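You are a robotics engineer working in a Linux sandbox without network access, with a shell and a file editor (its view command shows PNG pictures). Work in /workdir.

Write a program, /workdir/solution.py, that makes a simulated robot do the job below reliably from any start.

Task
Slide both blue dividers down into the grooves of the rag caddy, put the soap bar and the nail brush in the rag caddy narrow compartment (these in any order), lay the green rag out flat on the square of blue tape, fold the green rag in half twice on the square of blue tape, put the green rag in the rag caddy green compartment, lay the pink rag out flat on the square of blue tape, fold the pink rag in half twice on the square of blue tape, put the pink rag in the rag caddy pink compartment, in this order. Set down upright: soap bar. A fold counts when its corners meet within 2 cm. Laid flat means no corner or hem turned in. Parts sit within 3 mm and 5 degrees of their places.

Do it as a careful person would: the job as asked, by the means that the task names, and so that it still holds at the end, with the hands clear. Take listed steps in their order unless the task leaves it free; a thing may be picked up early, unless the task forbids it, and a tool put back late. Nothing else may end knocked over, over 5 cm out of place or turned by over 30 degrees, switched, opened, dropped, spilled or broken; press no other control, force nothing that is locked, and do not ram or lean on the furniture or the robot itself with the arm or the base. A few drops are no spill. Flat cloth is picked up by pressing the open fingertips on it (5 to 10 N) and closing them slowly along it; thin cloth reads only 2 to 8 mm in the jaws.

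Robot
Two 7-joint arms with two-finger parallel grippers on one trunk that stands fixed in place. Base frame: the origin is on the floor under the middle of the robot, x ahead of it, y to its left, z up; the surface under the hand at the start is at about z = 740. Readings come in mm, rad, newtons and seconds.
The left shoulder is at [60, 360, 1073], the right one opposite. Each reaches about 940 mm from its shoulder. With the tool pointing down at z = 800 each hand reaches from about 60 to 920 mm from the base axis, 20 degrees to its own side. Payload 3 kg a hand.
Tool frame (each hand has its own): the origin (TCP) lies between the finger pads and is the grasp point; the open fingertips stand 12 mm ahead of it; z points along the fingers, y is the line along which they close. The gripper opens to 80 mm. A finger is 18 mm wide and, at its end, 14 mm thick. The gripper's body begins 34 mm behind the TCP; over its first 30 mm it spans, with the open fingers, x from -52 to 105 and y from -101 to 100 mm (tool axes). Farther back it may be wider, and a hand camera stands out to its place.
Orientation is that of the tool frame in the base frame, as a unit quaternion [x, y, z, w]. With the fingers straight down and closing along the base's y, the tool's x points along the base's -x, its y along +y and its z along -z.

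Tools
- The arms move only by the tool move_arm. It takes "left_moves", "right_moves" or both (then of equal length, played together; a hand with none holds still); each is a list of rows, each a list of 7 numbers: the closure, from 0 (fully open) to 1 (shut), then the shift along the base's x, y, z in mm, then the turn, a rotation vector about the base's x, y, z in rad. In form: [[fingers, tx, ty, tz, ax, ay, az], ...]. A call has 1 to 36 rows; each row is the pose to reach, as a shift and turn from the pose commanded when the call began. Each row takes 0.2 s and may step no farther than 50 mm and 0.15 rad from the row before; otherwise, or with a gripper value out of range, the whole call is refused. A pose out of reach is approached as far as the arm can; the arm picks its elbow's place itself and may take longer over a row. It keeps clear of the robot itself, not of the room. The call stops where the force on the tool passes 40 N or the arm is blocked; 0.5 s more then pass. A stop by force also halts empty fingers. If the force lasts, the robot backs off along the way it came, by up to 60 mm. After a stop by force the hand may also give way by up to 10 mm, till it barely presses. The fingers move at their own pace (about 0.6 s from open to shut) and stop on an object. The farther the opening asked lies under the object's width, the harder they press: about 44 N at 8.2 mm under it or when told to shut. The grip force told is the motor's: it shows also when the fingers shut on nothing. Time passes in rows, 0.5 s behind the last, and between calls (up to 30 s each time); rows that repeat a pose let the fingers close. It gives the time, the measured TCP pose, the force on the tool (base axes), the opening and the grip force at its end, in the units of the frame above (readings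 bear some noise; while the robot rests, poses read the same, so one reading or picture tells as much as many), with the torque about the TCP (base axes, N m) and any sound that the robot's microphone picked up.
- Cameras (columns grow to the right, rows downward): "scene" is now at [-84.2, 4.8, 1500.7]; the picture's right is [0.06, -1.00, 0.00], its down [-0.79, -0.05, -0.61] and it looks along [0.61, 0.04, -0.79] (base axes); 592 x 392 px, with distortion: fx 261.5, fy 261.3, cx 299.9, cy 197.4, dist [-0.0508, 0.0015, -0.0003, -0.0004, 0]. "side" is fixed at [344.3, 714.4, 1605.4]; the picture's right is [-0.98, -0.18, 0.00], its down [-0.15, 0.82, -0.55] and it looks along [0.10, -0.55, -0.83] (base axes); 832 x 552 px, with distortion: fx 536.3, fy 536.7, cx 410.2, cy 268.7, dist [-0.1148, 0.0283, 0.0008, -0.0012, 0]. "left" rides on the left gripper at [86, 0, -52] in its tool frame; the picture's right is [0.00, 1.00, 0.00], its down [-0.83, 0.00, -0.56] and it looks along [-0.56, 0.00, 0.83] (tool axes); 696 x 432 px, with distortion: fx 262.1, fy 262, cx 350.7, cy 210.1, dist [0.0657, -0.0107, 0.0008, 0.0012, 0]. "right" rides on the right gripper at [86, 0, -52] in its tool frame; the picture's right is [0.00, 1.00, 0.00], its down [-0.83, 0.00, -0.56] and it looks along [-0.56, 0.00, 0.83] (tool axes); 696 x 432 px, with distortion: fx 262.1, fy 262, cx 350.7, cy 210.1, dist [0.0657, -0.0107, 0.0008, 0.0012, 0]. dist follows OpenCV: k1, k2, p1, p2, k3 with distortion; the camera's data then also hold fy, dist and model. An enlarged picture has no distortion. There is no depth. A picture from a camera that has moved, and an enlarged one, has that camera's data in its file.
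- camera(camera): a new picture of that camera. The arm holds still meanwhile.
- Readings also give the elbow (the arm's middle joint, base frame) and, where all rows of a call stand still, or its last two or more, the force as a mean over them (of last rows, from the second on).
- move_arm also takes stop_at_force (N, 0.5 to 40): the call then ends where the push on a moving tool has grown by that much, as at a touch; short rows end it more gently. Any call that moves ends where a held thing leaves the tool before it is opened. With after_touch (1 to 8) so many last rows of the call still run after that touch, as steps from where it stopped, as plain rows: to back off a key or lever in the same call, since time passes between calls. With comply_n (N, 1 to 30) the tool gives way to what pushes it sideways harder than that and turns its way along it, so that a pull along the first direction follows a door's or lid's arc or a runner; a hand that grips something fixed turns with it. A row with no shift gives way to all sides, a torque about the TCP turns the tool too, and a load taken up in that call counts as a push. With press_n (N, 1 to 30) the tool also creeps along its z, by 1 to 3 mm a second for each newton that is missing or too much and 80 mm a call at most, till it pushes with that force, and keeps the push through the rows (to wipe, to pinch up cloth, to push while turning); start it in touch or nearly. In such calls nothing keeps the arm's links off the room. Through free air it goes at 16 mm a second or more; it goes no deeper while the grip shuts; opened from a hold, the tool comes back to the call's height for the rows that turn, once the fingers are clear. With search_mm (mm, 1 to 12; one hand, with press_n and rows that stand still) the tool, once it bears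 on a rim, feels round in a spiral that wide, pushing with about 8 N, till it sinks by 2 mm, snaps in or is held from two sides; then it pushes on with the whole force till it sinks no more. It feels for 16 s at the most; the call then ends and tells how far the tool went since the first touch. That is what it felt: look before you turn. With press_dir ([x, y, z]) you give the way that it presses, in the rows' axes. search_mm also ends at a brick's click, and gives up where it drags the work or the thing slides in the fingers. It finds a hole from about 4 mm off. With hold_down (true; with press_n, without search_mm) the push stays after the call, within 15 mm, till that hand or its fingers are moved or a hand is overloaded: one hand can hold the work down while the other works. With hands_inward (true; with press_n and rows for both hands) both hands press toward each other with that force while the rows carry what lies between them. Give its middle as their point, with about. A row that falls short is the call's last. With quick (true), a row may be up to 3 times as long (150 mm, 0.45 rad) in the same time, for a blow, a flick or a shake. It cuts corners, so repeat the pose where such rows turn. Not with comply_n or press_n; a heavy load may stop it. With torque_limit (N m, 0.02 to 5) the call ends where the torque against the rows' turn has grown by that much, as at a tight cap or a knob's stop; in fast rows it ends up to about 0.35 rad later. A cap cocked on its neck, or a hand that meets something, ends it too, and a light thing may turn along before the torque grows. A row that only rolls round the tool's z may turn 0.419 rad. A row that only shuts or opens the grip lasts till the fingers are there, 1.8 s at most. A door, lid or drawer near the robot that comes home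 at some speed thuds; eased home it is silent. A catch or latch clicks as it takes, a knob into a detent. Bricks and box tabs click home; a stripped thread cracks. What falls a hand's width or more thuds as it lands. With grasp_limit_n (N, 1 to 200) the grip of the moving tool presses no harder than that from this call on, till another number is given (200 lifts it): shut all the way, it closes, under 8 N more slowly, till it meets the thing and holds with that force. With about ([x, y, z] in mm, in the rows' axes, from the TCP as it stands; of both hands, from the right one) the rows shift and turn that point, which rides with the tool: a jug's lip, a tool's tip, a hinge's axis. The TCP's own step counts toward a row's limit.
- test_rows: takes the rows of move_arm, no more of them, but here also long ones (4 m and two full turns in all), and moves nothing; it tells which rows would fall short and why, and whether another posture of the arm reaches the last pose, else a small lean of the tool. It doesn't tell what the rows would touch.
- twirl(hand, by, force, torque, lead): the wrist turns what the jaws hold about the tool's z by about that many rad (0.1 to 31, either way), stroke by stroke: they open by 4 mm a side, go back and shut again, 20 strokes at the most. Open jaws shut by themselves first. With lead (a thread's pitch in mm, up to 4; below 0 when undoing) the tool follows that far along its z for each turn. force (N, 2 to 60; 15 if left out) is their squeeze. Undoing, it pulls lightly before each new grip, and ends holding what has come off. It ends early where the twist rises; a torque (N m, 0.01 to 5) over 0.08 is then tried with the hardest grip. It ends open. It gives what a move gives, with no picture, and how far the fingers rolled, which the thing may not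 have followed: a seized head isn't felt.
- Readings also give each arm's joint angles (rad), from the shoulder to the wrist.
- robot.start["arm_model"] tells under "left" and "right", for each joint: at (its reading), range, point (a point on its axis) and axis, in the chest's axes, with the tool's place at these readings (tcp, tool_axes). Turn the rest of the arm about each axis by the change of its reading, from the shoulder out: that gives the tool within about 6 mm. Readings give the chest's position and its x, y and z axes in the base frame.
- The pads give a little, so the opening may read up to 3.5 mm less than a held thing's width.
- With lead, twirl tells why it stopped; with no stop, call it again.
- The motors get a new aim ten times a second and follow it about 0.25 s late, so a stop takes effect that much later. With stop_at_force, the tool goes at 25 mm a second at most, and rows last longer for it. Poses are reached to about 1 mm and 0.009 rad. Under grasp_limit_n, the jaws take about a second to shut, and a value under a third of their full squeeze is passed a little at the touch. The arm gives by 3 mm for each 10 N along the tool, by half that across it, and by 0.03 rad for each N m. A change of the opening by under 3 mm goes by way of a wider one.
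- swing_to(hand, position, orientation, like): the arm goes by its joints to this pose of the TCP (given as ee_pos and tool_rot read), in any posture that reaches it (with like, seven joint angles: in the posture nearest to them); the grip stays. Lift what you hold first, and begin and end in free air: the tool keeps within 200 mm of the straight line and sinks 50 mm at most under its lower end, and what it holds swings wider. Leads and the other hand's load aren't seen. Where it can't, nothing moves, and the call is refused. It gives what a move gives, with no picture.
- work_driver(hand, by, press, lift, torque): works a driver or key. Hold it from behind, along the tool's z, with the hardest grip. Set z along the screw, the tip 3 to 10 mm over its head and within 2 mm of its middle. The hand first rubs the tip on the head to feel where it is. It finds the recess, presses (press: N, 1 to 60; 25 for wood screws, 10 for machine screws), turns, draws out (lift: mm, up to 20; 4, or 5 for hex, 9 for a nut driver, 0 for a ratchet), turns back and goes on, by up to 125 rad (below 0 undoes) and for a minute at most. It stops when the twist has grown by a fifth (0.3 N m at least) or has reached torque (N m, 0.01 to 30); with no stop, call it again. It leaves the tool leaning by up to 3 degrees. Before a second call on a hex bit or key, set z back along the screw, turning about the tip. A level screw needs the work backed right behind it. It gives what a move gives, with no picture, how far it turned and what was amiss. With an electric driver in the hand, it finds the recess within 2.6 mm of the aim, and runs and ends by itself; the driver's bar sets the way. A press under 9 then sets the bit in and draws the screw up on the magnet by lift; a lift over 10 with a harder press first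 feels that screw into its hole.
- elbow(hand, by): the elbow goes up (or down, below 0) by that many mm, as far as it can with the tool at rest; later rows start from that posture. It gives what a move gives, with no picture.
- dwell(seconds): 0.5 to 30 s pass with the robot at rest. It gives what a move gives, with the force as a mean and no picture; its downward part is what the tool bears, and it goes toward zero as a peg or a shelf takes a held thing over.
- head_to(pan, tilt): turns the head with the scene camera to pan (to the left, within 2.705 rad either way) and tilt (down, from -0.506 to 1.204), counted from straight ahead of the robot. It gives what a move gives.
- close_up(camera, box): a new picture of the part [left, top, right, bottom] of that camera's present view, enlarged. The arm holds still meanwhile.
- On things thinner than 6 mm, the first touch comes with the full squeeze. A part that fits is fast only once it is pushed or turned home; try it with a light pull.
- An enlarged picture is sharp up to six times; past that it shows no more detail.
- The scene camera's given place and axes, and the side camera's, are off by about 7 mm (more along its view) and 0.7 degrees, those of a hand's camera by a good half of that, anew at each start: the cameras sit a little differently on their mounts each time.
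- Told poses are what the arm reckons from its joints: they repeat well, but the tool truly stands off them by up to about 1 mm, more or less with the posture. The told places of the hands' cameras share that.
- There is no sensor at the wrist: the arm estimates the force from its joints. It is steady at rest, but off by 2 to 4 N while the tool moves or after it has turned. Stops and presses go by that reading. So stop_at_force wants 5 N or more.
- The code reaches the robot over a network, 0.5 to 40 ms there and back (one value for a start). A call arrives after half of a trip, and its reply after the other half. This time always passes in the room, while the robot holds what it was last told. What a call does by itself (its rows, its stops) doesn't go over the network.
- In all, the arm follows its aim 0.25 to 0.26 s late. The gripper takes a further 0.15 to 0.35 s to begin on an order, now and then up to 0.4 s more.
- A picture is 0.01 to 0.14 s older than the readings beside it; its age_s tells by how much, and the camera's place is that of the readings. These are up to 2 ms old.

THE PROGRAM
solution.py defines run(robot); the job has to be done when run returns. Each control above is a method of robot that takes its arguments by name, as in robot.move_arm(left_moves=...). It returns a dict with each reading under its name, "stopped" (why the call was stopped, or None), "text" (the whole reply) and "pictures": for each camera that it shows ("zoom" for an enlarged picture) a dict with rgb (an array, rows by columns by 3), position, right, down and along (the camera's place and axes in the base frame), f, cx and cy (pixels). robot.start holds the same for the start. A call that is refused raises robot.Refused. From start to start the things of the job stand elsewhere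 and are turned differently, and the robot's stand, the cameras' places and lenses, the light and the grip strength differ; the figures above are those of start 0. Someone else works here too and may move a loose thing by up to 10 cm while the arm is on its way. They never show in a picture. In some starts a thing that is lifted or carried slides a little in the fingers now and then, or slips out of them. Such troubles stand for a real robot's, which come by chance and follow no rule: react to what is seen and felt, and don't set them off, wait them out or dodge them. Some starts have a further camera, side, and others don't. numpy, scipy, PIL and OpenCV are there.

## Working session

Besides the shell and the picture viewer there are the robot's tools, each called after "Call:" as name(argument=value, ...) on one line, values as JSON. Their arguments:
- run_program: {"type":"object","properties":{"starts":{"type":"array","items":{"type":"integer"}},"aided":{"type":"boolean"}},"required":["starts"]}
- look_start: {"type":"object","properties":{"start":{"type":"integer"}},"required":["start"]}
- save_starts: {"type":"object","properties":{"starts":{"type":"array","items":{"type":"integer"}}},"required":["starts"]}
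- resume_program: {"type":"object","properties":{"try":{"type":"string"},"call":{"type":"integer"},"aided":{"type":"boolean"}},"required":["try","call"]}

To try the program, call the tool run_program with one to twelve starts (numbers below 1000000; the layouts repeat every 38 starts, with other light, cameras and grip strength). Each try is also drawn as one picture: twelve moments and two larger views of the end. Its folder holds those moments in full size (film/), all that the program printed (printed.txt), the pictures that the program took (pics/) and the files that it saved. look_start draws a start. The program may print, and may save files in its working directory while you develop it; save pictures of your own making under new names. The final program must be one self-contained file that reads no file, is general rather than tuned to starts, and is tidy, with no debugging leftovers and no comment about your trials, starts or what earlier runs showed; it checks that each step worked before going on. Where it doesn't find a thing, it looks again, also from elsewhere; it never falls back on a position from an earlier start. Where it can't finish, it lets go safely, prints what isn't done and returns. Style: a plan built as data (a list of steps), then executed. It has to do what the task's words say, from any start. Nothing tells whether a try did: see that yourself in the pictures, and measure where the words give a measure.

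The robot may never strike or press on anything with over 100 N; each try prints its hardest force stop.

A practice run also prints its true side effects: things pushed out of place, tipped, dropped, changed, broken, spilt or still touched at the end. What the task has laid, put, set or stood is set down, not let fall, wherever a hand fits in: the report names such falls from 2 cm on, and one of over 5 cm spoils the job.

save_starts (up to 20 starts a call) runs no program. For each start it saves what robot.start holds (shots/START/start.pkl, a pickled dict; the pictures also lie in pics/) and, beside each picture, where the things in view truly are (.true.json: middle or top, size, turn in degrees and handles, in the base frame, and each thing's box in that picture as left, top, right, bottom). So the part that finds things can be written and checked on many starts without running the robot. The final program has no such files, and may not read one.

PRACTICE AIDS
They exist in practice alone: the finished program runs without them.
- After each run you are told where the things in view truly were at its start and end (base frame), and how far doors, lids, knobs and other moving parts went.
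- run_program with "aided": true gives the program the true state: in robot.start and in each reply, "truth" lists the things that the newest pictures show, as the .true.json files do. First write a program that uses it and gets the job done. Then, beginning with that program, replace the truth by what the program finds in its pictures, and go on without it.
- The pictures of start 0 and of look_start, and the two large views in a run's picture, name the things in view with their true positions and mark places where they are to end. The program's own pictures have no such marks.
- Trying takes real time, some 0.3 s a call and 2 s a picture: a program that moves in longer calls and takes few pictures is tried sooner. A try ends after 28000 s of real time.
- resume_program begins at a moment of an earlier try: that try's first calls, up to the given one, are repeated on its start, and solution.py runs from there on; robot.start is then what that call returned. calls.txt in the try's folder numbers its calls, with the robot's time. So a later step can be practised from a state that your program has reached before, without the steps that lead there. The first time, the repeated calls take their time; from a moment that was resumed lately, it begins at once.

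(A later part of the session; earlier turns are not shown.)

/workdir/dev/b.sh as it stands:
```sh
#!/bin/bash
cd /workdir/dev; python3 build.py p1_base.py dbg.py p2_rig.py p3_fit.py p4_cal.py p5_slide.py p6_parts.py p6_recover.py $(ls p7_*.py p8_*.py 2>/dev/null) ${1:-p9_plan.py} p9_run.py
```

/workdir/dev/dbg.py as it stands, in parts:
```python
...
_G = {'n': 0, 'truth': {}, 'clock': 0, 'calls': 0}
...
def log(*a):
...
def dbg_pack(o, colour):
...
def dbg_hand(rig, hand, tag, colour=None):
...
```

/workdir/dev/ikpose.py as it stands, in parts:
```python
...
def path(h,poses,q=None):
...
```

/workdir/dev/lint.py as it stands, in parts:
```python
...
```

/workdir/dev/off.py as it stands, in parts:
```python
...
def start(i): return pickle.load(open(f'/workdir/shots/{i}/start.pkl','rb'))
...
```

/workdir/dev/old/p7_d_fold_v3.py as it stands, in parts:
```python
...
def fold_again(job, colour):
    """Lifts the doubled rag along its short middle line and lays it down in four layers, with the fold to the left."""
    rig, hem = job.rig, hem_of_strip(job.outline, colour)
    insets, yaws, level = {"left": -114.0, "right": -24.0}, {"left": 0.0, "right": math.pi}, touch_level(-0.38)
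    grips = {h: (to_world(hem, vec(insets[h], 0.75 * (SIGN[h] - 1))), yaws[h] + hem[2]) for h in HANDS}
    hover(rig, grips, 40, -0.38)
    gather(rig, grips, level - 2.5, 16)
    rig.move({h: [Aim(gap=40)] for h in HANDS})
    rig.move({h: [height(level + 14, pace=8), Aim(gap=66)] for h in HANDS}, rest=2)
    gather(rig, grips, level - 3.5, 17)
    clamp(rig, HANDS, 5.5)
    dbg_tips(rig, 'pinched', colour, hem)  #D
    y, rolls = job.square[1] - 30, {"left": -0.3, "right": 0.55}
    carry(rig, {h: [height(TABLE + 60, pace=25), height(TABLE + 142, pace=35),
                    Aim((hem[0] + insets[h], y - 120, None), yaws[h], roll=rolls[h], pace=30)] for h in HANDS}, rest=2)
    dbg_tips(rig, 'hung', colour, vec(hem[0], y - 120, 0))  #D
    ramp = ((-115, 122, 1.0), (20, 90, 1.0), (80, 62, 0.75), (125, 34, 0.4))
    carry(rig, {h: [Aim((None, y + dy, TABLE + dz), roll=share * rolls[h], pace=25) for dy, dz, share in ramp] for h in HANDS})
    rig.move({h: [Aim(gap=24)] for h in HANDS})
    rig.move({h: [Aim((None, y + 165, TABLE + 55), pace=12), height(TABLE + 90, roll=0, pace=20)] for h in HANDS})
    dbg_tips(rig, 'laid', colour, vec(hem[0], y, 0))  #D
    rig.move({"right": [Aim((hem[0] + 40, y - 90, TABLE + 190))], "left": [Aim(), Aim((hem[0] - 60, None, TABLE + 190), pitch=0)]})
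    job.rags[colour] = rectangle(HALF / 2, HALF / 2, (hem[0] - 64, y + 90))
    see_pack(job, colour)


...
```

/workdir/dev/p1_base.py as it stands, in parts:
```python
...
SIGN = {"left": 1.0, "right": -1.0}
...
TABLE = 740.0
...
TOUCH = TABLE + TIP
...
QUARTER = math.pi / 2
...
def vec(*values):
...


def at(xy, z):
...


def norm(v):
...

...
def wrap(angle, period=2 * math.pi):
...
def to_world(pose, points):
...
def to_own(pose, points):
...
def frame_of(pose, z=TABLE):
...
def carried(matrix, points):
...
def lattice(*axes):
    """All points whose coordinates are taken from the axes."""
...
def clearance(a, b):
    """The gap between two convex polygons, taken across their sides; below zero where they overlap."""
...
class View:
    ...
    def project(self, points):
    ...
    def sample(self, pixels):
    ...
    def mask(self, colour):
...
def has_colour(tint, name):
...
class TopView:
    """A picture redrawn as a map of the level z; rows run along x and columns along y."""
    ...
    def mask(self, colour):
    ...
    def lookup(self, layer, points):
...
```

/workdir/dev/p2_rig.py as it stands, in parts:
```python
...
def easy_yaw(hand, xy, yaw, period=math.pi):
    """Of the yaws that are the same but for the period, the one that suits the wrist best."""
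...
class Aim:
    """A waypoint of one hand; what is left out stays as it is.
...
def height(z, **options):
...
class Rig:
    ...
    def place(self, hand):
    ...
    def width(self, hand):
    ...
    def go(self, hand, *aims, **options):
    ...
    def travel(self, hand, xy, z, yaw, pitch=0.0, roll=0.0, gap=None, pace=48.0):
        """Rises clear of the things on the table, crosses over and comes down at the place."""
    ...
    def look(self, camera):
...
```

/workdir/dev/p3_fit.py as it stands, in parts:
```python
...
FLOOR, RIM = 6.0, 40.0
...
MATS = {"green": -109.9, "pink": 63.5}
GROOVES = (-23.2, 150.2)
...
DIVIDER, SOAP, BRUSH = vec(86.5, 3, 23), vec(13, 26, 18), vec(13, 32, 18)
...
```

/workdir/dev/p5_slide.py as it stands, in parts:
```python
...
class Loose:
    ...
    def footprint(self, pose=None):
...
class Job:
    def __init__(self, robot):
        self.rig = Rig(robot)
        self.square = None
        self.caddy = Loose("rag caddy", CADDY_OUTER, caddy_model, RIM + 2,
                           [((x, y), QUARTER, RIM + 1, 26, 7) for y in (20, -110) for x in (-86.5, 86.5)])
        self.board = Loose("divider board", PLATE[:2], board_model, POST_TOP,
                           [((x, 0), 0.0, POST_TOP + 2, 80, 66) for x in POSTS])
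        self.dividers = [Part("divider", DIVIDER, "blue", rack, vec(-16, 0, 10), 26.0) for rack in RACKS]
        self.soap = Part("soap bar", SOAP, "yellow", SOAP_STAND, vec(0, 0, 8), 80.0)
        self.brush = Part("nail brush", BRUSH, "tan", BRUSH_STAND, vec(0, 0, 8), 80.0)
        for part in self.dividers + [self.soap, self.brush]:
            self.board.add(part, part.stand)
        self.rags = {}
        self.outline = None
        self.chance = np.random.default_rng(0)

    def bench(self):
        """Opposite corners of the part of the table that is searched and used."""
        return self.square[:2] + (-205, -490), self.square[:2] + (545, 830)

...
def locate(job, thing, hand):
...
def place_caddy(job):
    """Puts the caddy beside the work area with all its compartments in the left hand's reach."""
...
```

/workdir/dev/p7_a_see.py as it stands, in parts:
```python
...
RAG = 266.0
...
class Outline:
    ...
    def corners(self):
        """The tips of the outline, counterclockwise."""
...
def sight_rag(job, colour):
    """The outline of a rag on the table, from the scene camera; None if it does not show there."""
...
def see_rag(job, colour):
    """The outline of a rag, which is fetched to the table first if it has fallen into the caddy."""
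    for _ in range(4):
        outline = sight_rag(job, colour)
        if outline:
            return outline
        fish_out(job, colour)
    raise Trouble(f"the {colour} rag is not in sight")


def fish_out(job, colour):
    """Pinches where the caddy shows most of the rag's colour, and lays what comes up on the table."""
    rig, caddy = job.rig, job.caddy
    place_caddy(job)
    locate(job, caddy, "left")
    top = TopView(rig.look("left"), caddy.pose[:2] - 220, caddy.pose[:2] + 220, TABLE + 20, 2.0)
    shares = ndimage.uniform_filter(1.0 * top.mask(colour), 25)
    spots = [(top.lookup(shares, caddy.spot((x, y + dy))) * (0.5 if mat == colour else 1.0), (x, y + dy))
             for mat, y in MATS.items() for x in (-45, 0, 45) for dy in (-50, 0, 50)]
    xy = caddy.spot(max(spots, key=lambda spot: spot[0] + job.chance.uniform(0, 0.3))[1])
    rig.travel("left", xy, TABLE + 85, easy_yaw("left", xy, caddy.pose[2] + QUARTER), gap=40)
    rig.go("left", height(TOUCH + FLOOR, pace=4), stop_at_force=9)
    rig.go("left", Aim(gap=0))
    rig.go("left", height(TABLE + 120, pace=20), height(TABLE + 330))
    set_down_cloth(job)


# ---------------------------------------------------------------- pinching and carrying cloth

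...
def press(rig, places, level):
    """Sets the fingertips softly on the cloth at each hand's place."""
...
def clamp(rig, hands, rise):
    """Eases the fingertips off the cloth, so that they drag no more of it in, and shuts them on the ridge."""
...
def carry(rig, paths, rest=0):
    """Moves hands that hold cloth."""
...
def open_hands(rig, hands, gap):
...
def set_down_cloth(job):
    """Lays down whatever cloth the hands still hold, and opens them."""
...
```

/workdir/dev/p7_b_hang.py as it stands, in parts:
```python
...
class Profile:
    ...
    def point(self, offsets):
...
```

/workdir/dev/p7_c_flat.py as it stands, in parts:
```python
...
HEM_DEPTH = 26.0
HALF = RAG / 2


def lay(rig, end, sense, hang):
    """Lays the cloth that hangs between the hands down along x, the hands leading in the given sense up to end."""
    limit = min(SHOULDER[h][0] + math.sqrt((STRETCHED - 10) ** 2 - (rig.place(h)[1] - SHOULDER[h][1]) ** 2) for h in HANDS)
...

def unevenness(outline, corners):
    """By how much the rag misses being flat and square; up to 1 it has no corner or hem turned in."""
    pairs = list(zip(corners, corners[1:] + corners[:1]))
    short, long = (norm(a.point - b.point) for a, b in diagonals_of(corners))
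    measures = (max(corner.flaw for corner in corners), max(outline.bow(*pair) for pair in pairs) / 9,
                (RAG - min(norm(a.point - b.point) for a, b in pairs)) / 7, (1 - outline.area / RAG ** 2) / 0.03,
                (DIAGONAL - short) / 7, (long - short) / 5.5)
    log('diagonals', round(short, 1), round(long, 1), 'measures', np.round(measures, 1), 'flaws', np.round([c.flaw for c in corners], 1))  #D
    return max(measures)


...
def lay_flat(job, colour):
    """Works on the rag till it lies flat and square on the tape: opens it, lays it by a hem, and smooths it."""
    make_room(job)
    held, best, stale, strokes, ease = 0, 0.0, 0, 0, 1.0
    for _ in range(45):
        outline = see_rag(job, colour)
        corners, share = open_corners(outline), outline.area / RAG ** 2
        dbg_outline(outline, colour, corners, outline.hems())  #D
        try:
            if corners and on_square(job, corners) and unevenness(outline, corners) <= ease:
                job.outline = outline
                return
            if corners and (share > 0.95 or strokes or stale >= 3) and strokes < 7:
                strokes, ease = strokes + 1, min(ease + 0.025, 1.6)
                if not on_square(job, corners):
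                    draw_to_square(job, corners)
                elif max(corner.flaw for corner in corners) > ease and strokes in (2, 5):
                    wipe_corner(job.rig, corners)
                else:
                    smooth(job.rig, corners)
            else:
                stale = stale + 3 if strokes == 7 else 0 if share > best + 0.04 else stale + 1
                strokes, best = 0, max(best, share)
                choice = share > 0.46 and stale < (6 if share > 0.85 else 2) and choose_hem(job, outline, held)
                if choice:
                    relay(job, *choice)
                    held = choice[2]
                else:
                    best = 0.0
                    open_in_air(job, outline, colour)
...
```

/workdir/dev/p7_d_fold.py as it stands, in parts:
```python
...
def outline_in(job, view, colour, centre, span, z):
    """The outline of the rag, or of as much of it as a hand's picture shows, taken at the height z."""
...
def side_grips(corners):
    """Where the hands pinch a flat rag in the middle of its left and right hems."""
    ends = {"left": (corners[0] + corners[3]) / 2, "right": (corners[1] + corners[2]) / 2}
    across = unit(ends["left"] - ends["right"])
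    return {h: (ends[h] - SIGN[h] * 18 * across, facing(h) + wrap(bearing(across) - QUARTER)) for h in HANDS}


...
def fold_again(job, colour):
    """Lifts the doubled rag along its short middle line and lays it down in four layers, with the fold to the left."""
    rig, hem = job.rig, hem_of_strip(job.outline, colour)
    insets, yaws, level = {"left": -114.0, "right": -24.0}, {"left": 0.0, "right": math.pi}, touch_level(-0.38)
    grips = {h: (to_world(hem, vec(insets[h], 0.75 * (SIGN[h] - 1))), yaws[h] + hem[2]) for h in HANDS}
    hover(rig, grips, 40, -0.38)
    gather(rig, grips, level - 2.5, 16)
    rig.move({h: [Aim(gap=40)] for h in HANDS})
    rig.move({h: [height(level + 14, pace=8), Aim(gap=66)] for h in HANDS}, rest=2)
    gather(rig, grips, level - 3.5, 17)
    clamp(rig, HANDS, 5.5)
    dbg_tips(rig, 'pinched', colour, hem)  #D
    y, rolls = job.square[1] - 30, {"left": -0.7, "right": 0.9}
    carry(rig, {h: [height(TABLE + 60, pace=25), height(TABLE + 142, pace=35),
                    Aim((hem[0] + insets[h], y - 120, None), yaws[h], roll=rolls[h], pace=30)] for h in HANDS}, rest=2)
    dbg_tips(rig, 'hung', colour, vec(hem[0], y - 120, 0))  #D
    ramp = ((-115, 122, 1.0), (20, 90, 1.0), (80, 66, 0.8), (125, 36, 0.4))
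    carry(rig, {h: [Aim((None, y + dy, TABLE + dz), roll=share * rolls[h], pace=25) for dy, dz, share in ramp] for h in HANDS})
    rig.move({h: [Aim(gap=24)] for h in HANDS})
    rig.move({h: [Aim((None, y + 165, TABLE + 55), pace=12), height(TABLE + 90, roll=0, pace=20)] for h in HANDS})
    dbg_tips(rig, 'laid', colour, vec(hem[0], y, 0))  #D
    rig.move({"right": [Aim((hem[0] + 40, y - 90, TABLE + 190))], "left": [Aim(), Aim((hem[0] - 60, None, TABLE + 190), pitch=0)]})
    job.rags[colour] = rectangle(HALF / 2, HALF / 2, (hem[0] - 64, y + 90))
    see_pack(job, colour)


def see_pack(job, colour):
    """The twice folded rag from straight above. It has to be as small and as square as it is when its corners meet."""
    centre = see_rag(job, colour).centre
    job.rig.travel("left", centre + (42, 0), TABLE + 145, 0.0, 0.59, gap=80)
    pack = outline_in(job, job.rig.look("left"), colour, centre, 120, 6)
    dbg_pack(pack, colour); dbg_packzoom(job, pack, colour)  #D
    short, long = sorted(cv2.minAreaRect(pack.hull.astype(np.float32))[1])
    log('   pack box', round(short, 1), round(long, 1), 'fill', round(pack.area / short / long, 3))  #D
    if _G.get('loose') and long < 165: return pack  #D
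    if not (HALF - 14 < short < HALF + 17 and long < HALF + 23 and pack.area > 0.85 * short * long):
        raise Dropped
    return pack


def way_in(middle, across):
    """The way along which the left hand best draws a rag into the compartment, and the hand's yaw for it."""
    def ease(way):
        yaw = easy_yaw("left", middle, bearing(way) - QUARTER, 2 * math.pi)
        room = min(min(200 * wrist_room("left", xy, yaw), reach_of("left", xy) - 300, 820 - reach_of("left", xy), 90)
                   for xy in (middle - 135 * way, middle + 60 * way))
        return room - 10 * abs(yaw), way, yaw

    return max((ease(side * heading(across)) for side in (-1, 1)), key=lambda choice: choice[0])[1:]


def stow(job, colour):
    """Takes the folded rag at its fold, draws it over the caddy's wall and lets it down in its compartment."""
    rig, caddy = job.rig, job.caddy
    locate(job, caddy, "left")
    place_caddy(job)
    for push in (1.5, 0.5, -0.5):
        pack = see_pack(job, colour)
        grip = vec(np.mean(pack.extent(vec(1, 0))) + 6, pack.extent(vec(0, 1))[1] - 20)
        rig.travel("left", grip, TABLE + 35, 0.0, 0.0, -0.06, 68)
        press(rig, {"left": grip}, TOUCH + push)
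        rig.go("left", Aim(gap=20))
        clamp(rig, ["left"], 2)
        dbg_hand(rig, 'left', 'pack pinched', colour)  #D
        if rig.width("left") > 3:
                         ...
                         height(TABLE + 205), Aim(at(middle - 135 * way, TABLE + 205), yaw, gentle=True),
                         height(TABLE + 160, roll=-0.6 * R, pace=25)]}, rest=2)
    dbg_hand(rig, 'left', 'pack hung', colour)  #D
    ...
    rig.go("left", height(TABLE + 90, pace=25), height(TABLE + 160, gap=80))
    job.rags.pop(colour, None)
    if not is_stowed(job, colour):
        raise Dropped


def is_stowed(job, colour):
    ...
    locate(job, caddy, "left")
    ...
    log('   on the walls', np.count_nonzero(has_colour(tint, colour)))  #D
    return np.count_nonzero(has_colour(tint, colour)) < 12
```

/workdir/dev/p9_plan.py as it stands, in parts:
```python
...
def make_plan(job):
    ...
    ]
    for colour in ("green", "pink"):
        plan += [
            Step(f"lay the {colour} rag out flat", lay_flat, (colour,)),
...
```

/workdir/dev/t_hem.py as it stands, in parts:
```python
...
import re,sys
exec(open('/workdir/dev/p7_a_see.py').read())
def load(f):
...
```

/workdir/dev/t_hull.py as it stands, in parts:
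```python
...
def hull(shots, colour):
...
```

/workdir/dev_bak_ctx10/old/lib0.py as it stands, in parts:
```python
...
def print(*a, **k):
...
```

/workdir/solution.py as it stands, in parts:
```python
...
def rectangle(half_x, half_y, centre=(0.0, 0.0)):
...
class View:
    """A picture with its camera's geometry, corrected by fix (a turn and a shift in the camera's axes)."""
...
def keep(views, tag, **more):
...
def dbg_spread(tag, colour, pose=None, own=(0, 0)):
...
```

View /tmp/m.png

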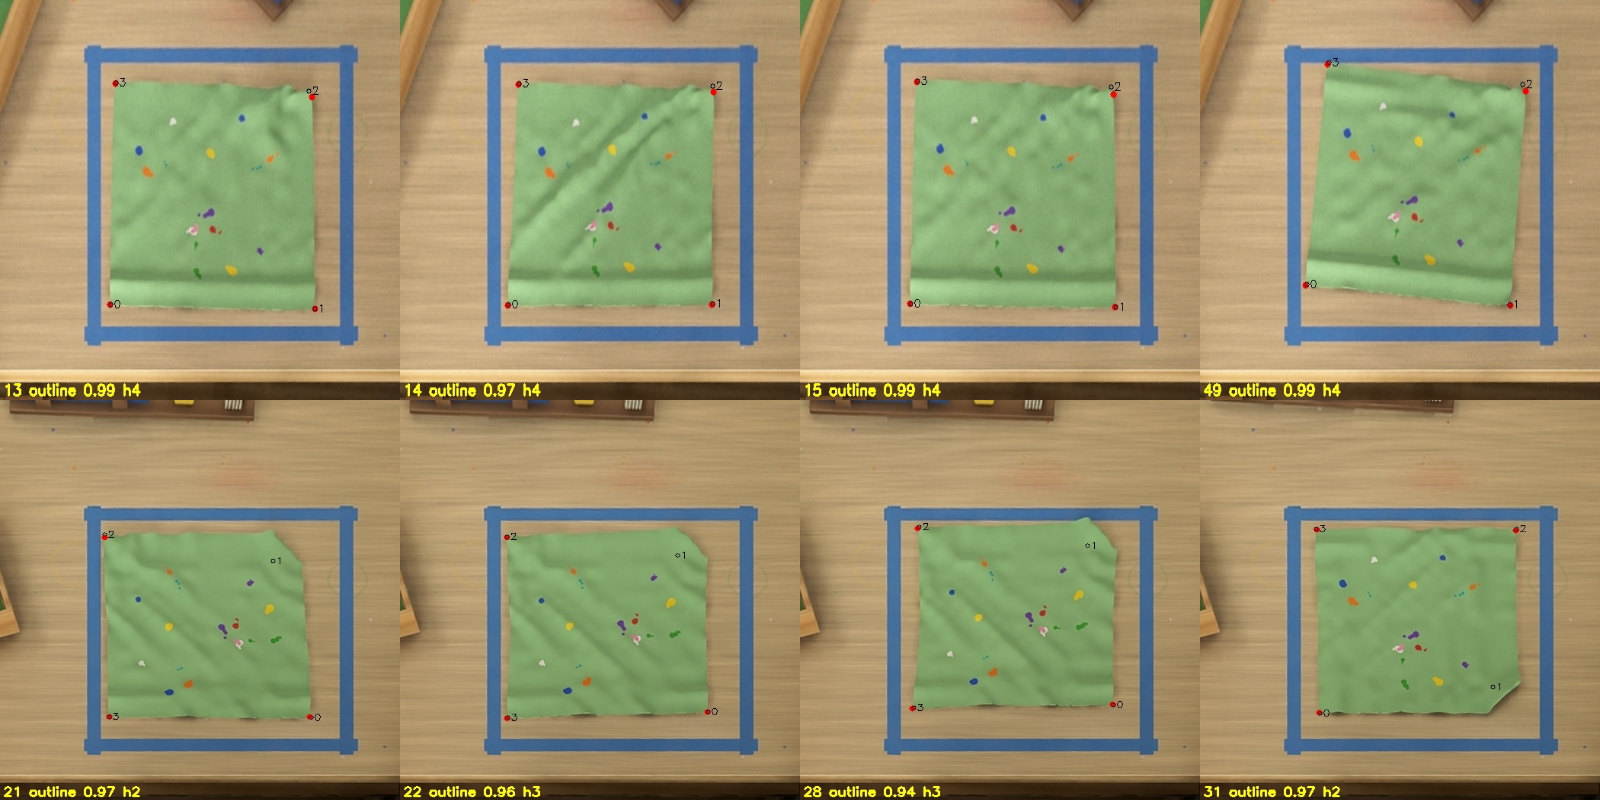

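```bash
cd /workdir/runs; for d in 116_* 115_*; do python3 - "$d" <<'E'
import sys,glob,os,time
fs=glob.glob(sys.argv[1]+'/**/*',recursive=True); t=[os.path.getmtime(f) for f in fs if os.path.isfile(f)]
print(sys.argv[1],time.strftime('%H:%M:%S',time.gmtime(min(t))),time.strftime('%H:%M:%S',time.gmtime(max(t))),len(t))
E
done; nproc
cd /workdir/dev; python3 - <<'E'
s=open('p7_d_fold.py').read()
def rep(a,b):
    global s
    assert s.count(a)==1,(a,s.count(a)); s=s.replace(a,b)
rep('return {h: (ends[h] - SIGN[h] * 18 * across, facing','return {h: (ends[h] - SIGN[h] * 18 * across + (1, 0), facing')
rep('vec(insets[h], 0.75 * (SIGN[h] - 1))','vec(insets[h], -5)')
rep('{"left": -0.7, "right": 0.9}','{"left": -0.3, "right": 0.55}')
rep("(80, 66, 0.8), (125, 36, 0.4)","(80, 62, 0.75), (125, 34, 0.4)")
rep('''y + 90))
    see_pack(job, colour)
''','''y + 90))
    misfit = see_pack(job, colour)[1]
    if misfit > (60 if job.clock() > PATIENCE else 37 + 3 * job.refolds[colour]) and not (_G.get('loose') and misfit < 65):
        job.refolds[colour] += 1
        raise Dropped
''')
a=s.index('def see_pack'); b=s.index('def way_in')
s=s[:a]+'''def see_pack(job, colour):
    """The twice folded rag from straight above: the middle of its fold with its slant, and a measure of its misfit.

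    Layers that miss each other make it larger than a quarter of the rag, and leave a notch where the corners lie."""
    centre = see_rag(job, colour).centre
    job.rig.travel("left", centre + (42, 0), TABLE + 145, 0.0, 0.59, gap=80)
    pack = outline_in(job, job.rig.look("left"), colour, centre, 120, 6)
    dbg_pack(pack, colour)  #D
    pose = vec(0, 0, wrap(math.radians(cv2.minAreaRect(pack.hull.astype(np.float32))[2]), QUARTER))
    own = to_own(pose, pack.edge)
    low, high = own.min(axis=0), own.max(axis=0)
    notch = np.min(high[0] - own[:, 0] + own[:, 1] - low[1])
    log('   pack box', high - low, 'notch', round(notch, 1), 'misfit', round(np.abs(high - low - HALF).sum() + 1.5 * notch, 1), 'slant', round(pose[2], 2))  #D
    if min(high - low) < HALF - 14 or pack.area < 0.84 * np.prod(high - low):
        raise Dropped
    return np.r_[to_world(pose, vec((low[0] + high[0]) / 2, high[1])), pose[2]], np.abs(high - low - HALF).sum() + 1.5 * notch


'''+s[b:]
a=s.index("    for push in (1.5"); b=s.index("    job.rags.pop(colour, None)\n    if not is_stowed")
s=s[:a]+'''    grip = take_pack(job, colour)
    middle = caddy.spot((0, MATS[colour]))
    way, yaw = way_in(middle, caddy.pose[2])
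    carry(rig, {"left": [Aim((None, grip[1] - 25, TABLE + 80), roll=0, pace=25), Aim((None, grip[1] - 50, TABLE + 165), pace=30),
                         height(TABLE + 205), Aim(at(middle - 135 * way, TABLE + 205), yaw, gentle=True),
                         height(TABLE + 160, pace=25)]}, rest=2)
    dbg_hand(rig, 'left', 'pack hung', colour)  #D
    ramp = ((-120, 148), (-54, 105), (6, 85), (40, 60), (44, 32))
    carry(rig, {"left": [Aim(at(middle + s * way, TABLE + dz), pace=20) for s, dz in ramp]})
    dbg_hand(rig, 'left', 'pack down', colour)  #D
    rig.go("left", Aim(at(middle + 42 * way, TABLE + 32), gap=22))
    rig.go("left", height(TABLE + 90, pace=25), height(TABLE + 160, gap=80))
'''+s[b:]
rep('def stow(job, colour):','''def take_pack(job, colour):
    """One finger holds the layers down while the other pushes the fold up against it. Returns the place of the grip."""
    rig = job.rig
    for push in (1.5, 0.5, -0.5):
        fold, misfit = see_pack(job, colour)
        if misfit > 75:
            break
        first, grip = (to_world(fold, vec(6, aside)) for aside in (-21, -44))
        rig.travel("left", first, TABLE + 35, fold[2], 0.0, -0.06, 66)
        press(rig, {"left": first}, TOUCH + push)
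        rig.go("left", Aim((*grip, None), gap=20, rows=10), rest=2)
        clamp(rig, ["left"], 2)
        dbg_hand(rig, 'left', 'pack pinched', colour)  #D
        if rig.width("left") > 3:
            return grip
        open_hands(rig, ["left"], 66)
    raise Dropped


def stow(job, colour):''')
rep("colour)) < 12","colour)) < (80 if _G.get('loose') else 20)")
open('p7_d_fold.py','w').write(s)

s=open('p5_slide.py').read()
rep("        self.outline = None\n","        self.outline = None\n        self.refolds = collections.Counter()\n")
rep("    def bench(self):",'''    def clock(self):
        return self.rig.reading["clock"] - self.rig.robot.start["clock"]

    def bench(self):''')
open('p5_slide.py','w').write(s)

s=open('p7_c_flat.py').read()
rep("HALF = RAG / 2\n","HALF = RAG / 2\n\n# After so many seconds a rougher fold is let pass, and the work on a rag that will not lie flat is given up.\nPATIENCE, TIME_LIMIT = 2100.0, 3000.0\n")
rep('''    pairs = list(zip(corners, corners[1:] + corners[:1]))
    short, long''','''    short, long''')
rep("for pair in pairs) / 9,\n                (RAG - min(norm(a.point - b.point) for a, b in pairs)) / 7,","for pair in sides_of(corners)) / 9,\n                shortfall(corners) / 8,")
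rep("def unevenness(",'''def sides_of(corners):
    return list(zip(corners, corners[1:] + corners[:1]))


def shortfall(corners):
    """By how much the shortest side is too short."""
    return RAG - min(norm(a.point - b.point) for a, b in sides_of(corners))


def unevenness(''')
rep("    for _ in range(45):\n","    while job.clock() < TIME_LIMIT:\n")
rep('''            if corners and (share > 0.95 or strokes or stale >= 3) and strokes < 7:
                strokes, ease = strokes + 1, min(ease + 0.025, 1.6)
''','''            tucked = corners and shortfall(corners) > 28
            if corners and not tucked and (share > 0.95 or strokes or stale >= 3) and strokes < 7:
                strokes, ease = strokes + 1, min(ease + (0.025 if strokes < 2 else 0.07), 1.6)
''')
rep("stale = stale + 3 if strokes == 7 else 0 if share > best + 0.04 else stale + 1","stale = 0 if share > best + 0.04 and strokes < 7 else stale + (3 if strokes == 7 else 2 if tucked else 1)")
open('p7_c_flat.py','w').write(s)

s=open('p7_a_see.py').read()
rep('''fallen into the caddy."""
    for _ in range(4):
        outline = sight_rag(job, colour)
        if outline:
            return outline
''','''fallen into or onto the caddy."""
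    for _ in range(6):
        outline = sight_rag(job, colour)
        if outline and (outline.area > 0.19 * RAG ** 2 or clearance(outline.hull, job.caddy.footprint()) > 8):
            return outline
        job.rags.pop(colour, None)
''')
a=s.index('def fish_out'); b=s.index('# ---------------------------------------------------------------- pinching')
s=s[:a]+'''def on_walls(caddy, view, colour):
    """The own places on the tops of the caddy's walls that the rag covers, each with the way along its wall."""
    across, along = np.arange(-80, 81, 2), np.arange(-190, 191, 2)
    walls = [(lattice((-86.5, 86.5), along, (RIM,)), QUARTER), (lattice(across, (-196.5, 196.5), (RIM,)), 0.0),
             (lattice(across, GROOVES, (FLOOR + 2 * DIVIDER[2],)), 0.0)]
    covered = []
    for points, way in walls:
        tint = view.tint(view.sample(view.project(carried(frame_of(caddy.pose), points))[None]))
        covered += [(*point[:2], way) for point in points[has_colour(tint, colour)[0]]]
    return np.reshape(covered, (-1, 3))


def fish_out(job, colour):
    """Pinches the rag on a wall of the caddy, or where the caddy shows most of its colour, and lays it on the table."""
    rig, caddy = job.rig, job.caddy
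    place_caddy(job)
    locate(job, caddy, "left")
    view = rig.look("left")
    covered = on_walls(caddy, view, colour)
    if len(covered) >= 20:
        near = [np.count_nonzero((np.linalg.norm(covered[:, :2] - spot[:2], axis=1) < 32) & (covered[:, 2] == spot[2]))
                for spot in covered]
        *own, way = covered[np.argmax(near + job.chance.uniform(0, 6, len(near)))]
    else:
        top = TopView(view, caddy.pose[:2] - 220, caddy.pose[:2] + 220, TABLE + 20, 2.0)
        shares = ndimage.uniform_filter(1.0 * top.mask(colour), 25)
        spots = [(top.lookup(shares, caddy.spot((x, y + dy))) * (0.5 if mat == colour else 1.0), (x, y + dy))
                 for mat, y in MATS.items() for x in (-45, 0, 45) for dy in (-35, 0, 35)]
        own, way = max(spots, key=lambda spot: spot[0] + job.chance.uniform(0, 0.3))[1], QUARTER
    xy = caddy.spot(own)
    rig.travel("left", xy, TABLE + 95, easy_yaw("left", xy, caddy.pose[2] + way), gap=44)
    rig.go("left", height(TOUCH + FLOOR, pace=4), stop_at_force=7)
    rig.go("left", height(rig.place("left")[2] + 1.5, gap=0))
    rig.go("left", height(TABLE + 120, pace=20), height(TABLE + 330))
    set_down_cloth(job)


'''+s[b:]
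open('p7_a_see.py','w').write(s)
E
grep -n "def easy_yaw" -B1 -A4 p2_rig.py | head -3; sed -n 105,145p p1_base.py; grep -n "def has_colour" -A12 p1_base.py; grep -n "caddy.handles\|across" p5_slide.py | head
```

```text
116_start76 00:00:00 02:27:28 503
116_start77 00:00:00 02:21:09 341
116_start80 00:00:00 02:30:04 476
116_start81 00:00:00 02:30:08 482
116_start83 00:00:00 02:26:43 398
116_start85 00:00:00 02:26:52 405
116_start86 00:00:00 02:19:46 473
116_start87 00:00:00 02:28:16 395
116_start88 00:00:00 02:29:22 472
116_start89 00:00:00 02:32:13 491
116_start90 00:00:00 02:24:14 369
116_start91 00:00:00 02:24:41 356
115_start2 00:00:00 01:56:15 51
2
37-
38:def easy_yaw(hand, xy, yaw, period=math.pi):
39-    """Of the yaws that are the same but for the period, the one that suits the wrist best."""
def carried(matrix, points):
    return np.asarray(points, float) @ matrix[:3, :3].T + matrix[:3, 3]


def rectangle(half_x, half_y, centre=(0.0, 0.0)):
    return np.array([[-1, -1], [1, -1], [1, 1], [-1, 1]]) * vec(half_x, half_y) + centre


def box_corners(half, centre=(0.0, 0.0, 0.0)):
    return lattice((-1, 1), (-1, 1), (-1, 1)) * half + centre


def lattice(*axes):
    """All points whose coordinates are taken from the axes."""
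    return np.stack(np.meshgrid(*axes, indexing="ij"), -1).reshape(-1, len(axes)).astype(float)


def meets_box(eye, ways, half):
    """At which share of each way from the eye it enters a box that lies round the origin; infinite if it passes by."""
    first, second = (-half - eye) / (ways + 1e-9), (half - eye) / (ways + 1e-9)
    enters, leaves = np.minimum(first, second).max(axis=-1), np.maximum(first, second).min(axis=-1)
    return np.where((enters <= leaves) & (leaves > 0), enters, np.inf)


def in_box(own, half_x, half_y, centre=(0.0, 0.0)):
    return (np.abs(own[..., 0] - centre[0]) <= half_x) & (np.abs(own[..., 1] - centre[1]) <= half_y)


def clearance(a, b):
    """The gap between two convex polygons, taken across their sides; below zero where they overlap."""
    sides = np.r_[a - np.roll(a, 1, axis=0), b - np.roll(b, 1, axis=0)]
    normals = sides[:, ::-1] * (1, -1) / np.maximum(np.linalg.norm(sides, axis=1, keepdims=True), 1e-9)
    p, q = a @ normals.T, b @ normals.T
    return float(np.maximum(p.min(axis=0) - q.max(axis=0), q.min(axis=0) - p.max(axis=0)).max())


# ---------------------------------------------------------------- pictures


class View:
    """A picture with its camera's geometry, corrected by fix (a turn and a shift in the camera's axes)."""
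202:def has_colour(tint, name):
203-    red, blue = tint[..., 0], tint[..., 1]
204-    if name == "green":
205-        return (red < -0.2) & (blue < 0.02 - 0.35 * (red + 0.2)) & (blue > -0.6)
206-    if name == "pink":
207-        return (red > 0.02) & (blue > 0.19) & (blue < 0.62)
208-    if name == "blue":
209-        return (blue > 0.42) & (blue - red > 0.66)
210-    if name == "yellow":
211-        return (blue < -0.42) & (red < 0.16) & (red > -0.2)
212-    if name == "brown":
213-        return (red > 0.06) & (red < 0.45) & (blue < 0.1) & (blue > -0.45)
214-    if name == "tan":
166:    """Looks down on a thing from across its length. False if it is not about where it was."""
168:    across = thing.pose[2] + (QUARTER if thing is job.board else 0.0)
169:    yaws = [easy_yaw(hand, xy, across + k * math.pi, 2 * math.pi) for k in (0, 1)]
207:        own, across, _, gap, _ = handle
211:        fingers = to_world(vec(*own, across), rectangle(12, gap / 2 + 16))
214:        yaw = easy_yaw(hand, (spots[0] + spots[-1]) / 2, (start[2] + goal[2]) / 2 + across) - (goal[2] - start[2]) / 2
```

```bash
cd /workdir/dev; python3 - <<'E'
def rep(a,b):
    global s
    assert s.count(a)==1,(a,s.count(a)); s=s.replace(a,b)
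s=open('p7_a_see.py').read()
rep('''height(rig.place("left")[2] + 1.5, gap=0))''','Aim(gap=0))')
rep("    covered = []\n","    if _G.get('bare'): walls = walls[:2]  #D\n    covered = []\n")
open('p7_a_see.py','w').write(s)
s=open('p7_d_fold.py').read()
s=s[:s.index("    if not is_stowed")]+'''    locate(job, caddy, "left")
    keep([rig.wide["left"]], 'stowed', caddy=caddy.pose, colour=colour); dbg_spread('STOWED', colour, caddy.pose, (0, MATS[colour])); log('   on the walls', len(on_walls(caddy, rig.wide["left"], colour)))  #D
    if len(on_walls(caddy, rig.wide["left"], colour)) >= 20:
        raise Dropped
'''
rep(''' and not (_G.get('loose') and misfit < 65):''',':')
rep("    if misfit > (60","    if _G.get('loose') and misfit < 65: return  #D\n    if misfit > (60")
open('p7_d_fold.py','w').write(s)
s=open('p9_plan.py').read()
rep("    for colour in (\"green\", \"pink\"):\n","    if int(job.rig.robot.start['left_ee_pos'][0] * 10) % 3: _G['bare'] = 1; del plan[5:9], plan[3]\n    for colour in (\"green\", \"pink\"):\n")
open('plan_mix.py','w').write(s+"_G['cap'] = 800; _G['loose'] = 1; _G['shots'] = 1\n")
E
./b.sh plan_mix.py; python3 lint.py; cd /tmp; python3 - <<'E'
import importlib.util,numpy as np,pickle,glob,types,math,cv2
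sp=importlib.util.spec_from_file_location('s','/workdir/solution.py'); s=importlib.util.module_from_spec(sp); sp.loader.exec_module(s)
for st in (86,76,77,88):
  for f in glob.glob(f'/workdir/runs/116_start{st}/k*_stowed.pkl'):
    v=pickle.load(open(f,'rb'))[0]
    view=s.View(dict(v['view'],rgb=v['rgb']),'left',np.zeros(6),v['wood'])
    s._G['bare']=1; c=s.on_walls(types.SimpleNamespace(pose=v['caddy']),view,v['colour']); print(st,len(c),c[:2])
# pack geometry
for a in (0.3,-0.2):
    P=s.to_world(np.r_[500,0,a],s.rectangle(68,70)); ang=s.wrap(math.radians(cv2.minAreaRect(P.astype(np.float32))[2]),s.QUARTER); print(a,ang)
E
```

```text
2939 lines
86 162 [[ -86.5 -190.     1.6]
 [ -86.5 -188.     1.6]]
76 0 []
76 0 []
77 0 []
77 0 []
88 0 []
0.3 0.3000000367913551
-0.2 -0.2000000689135879
```

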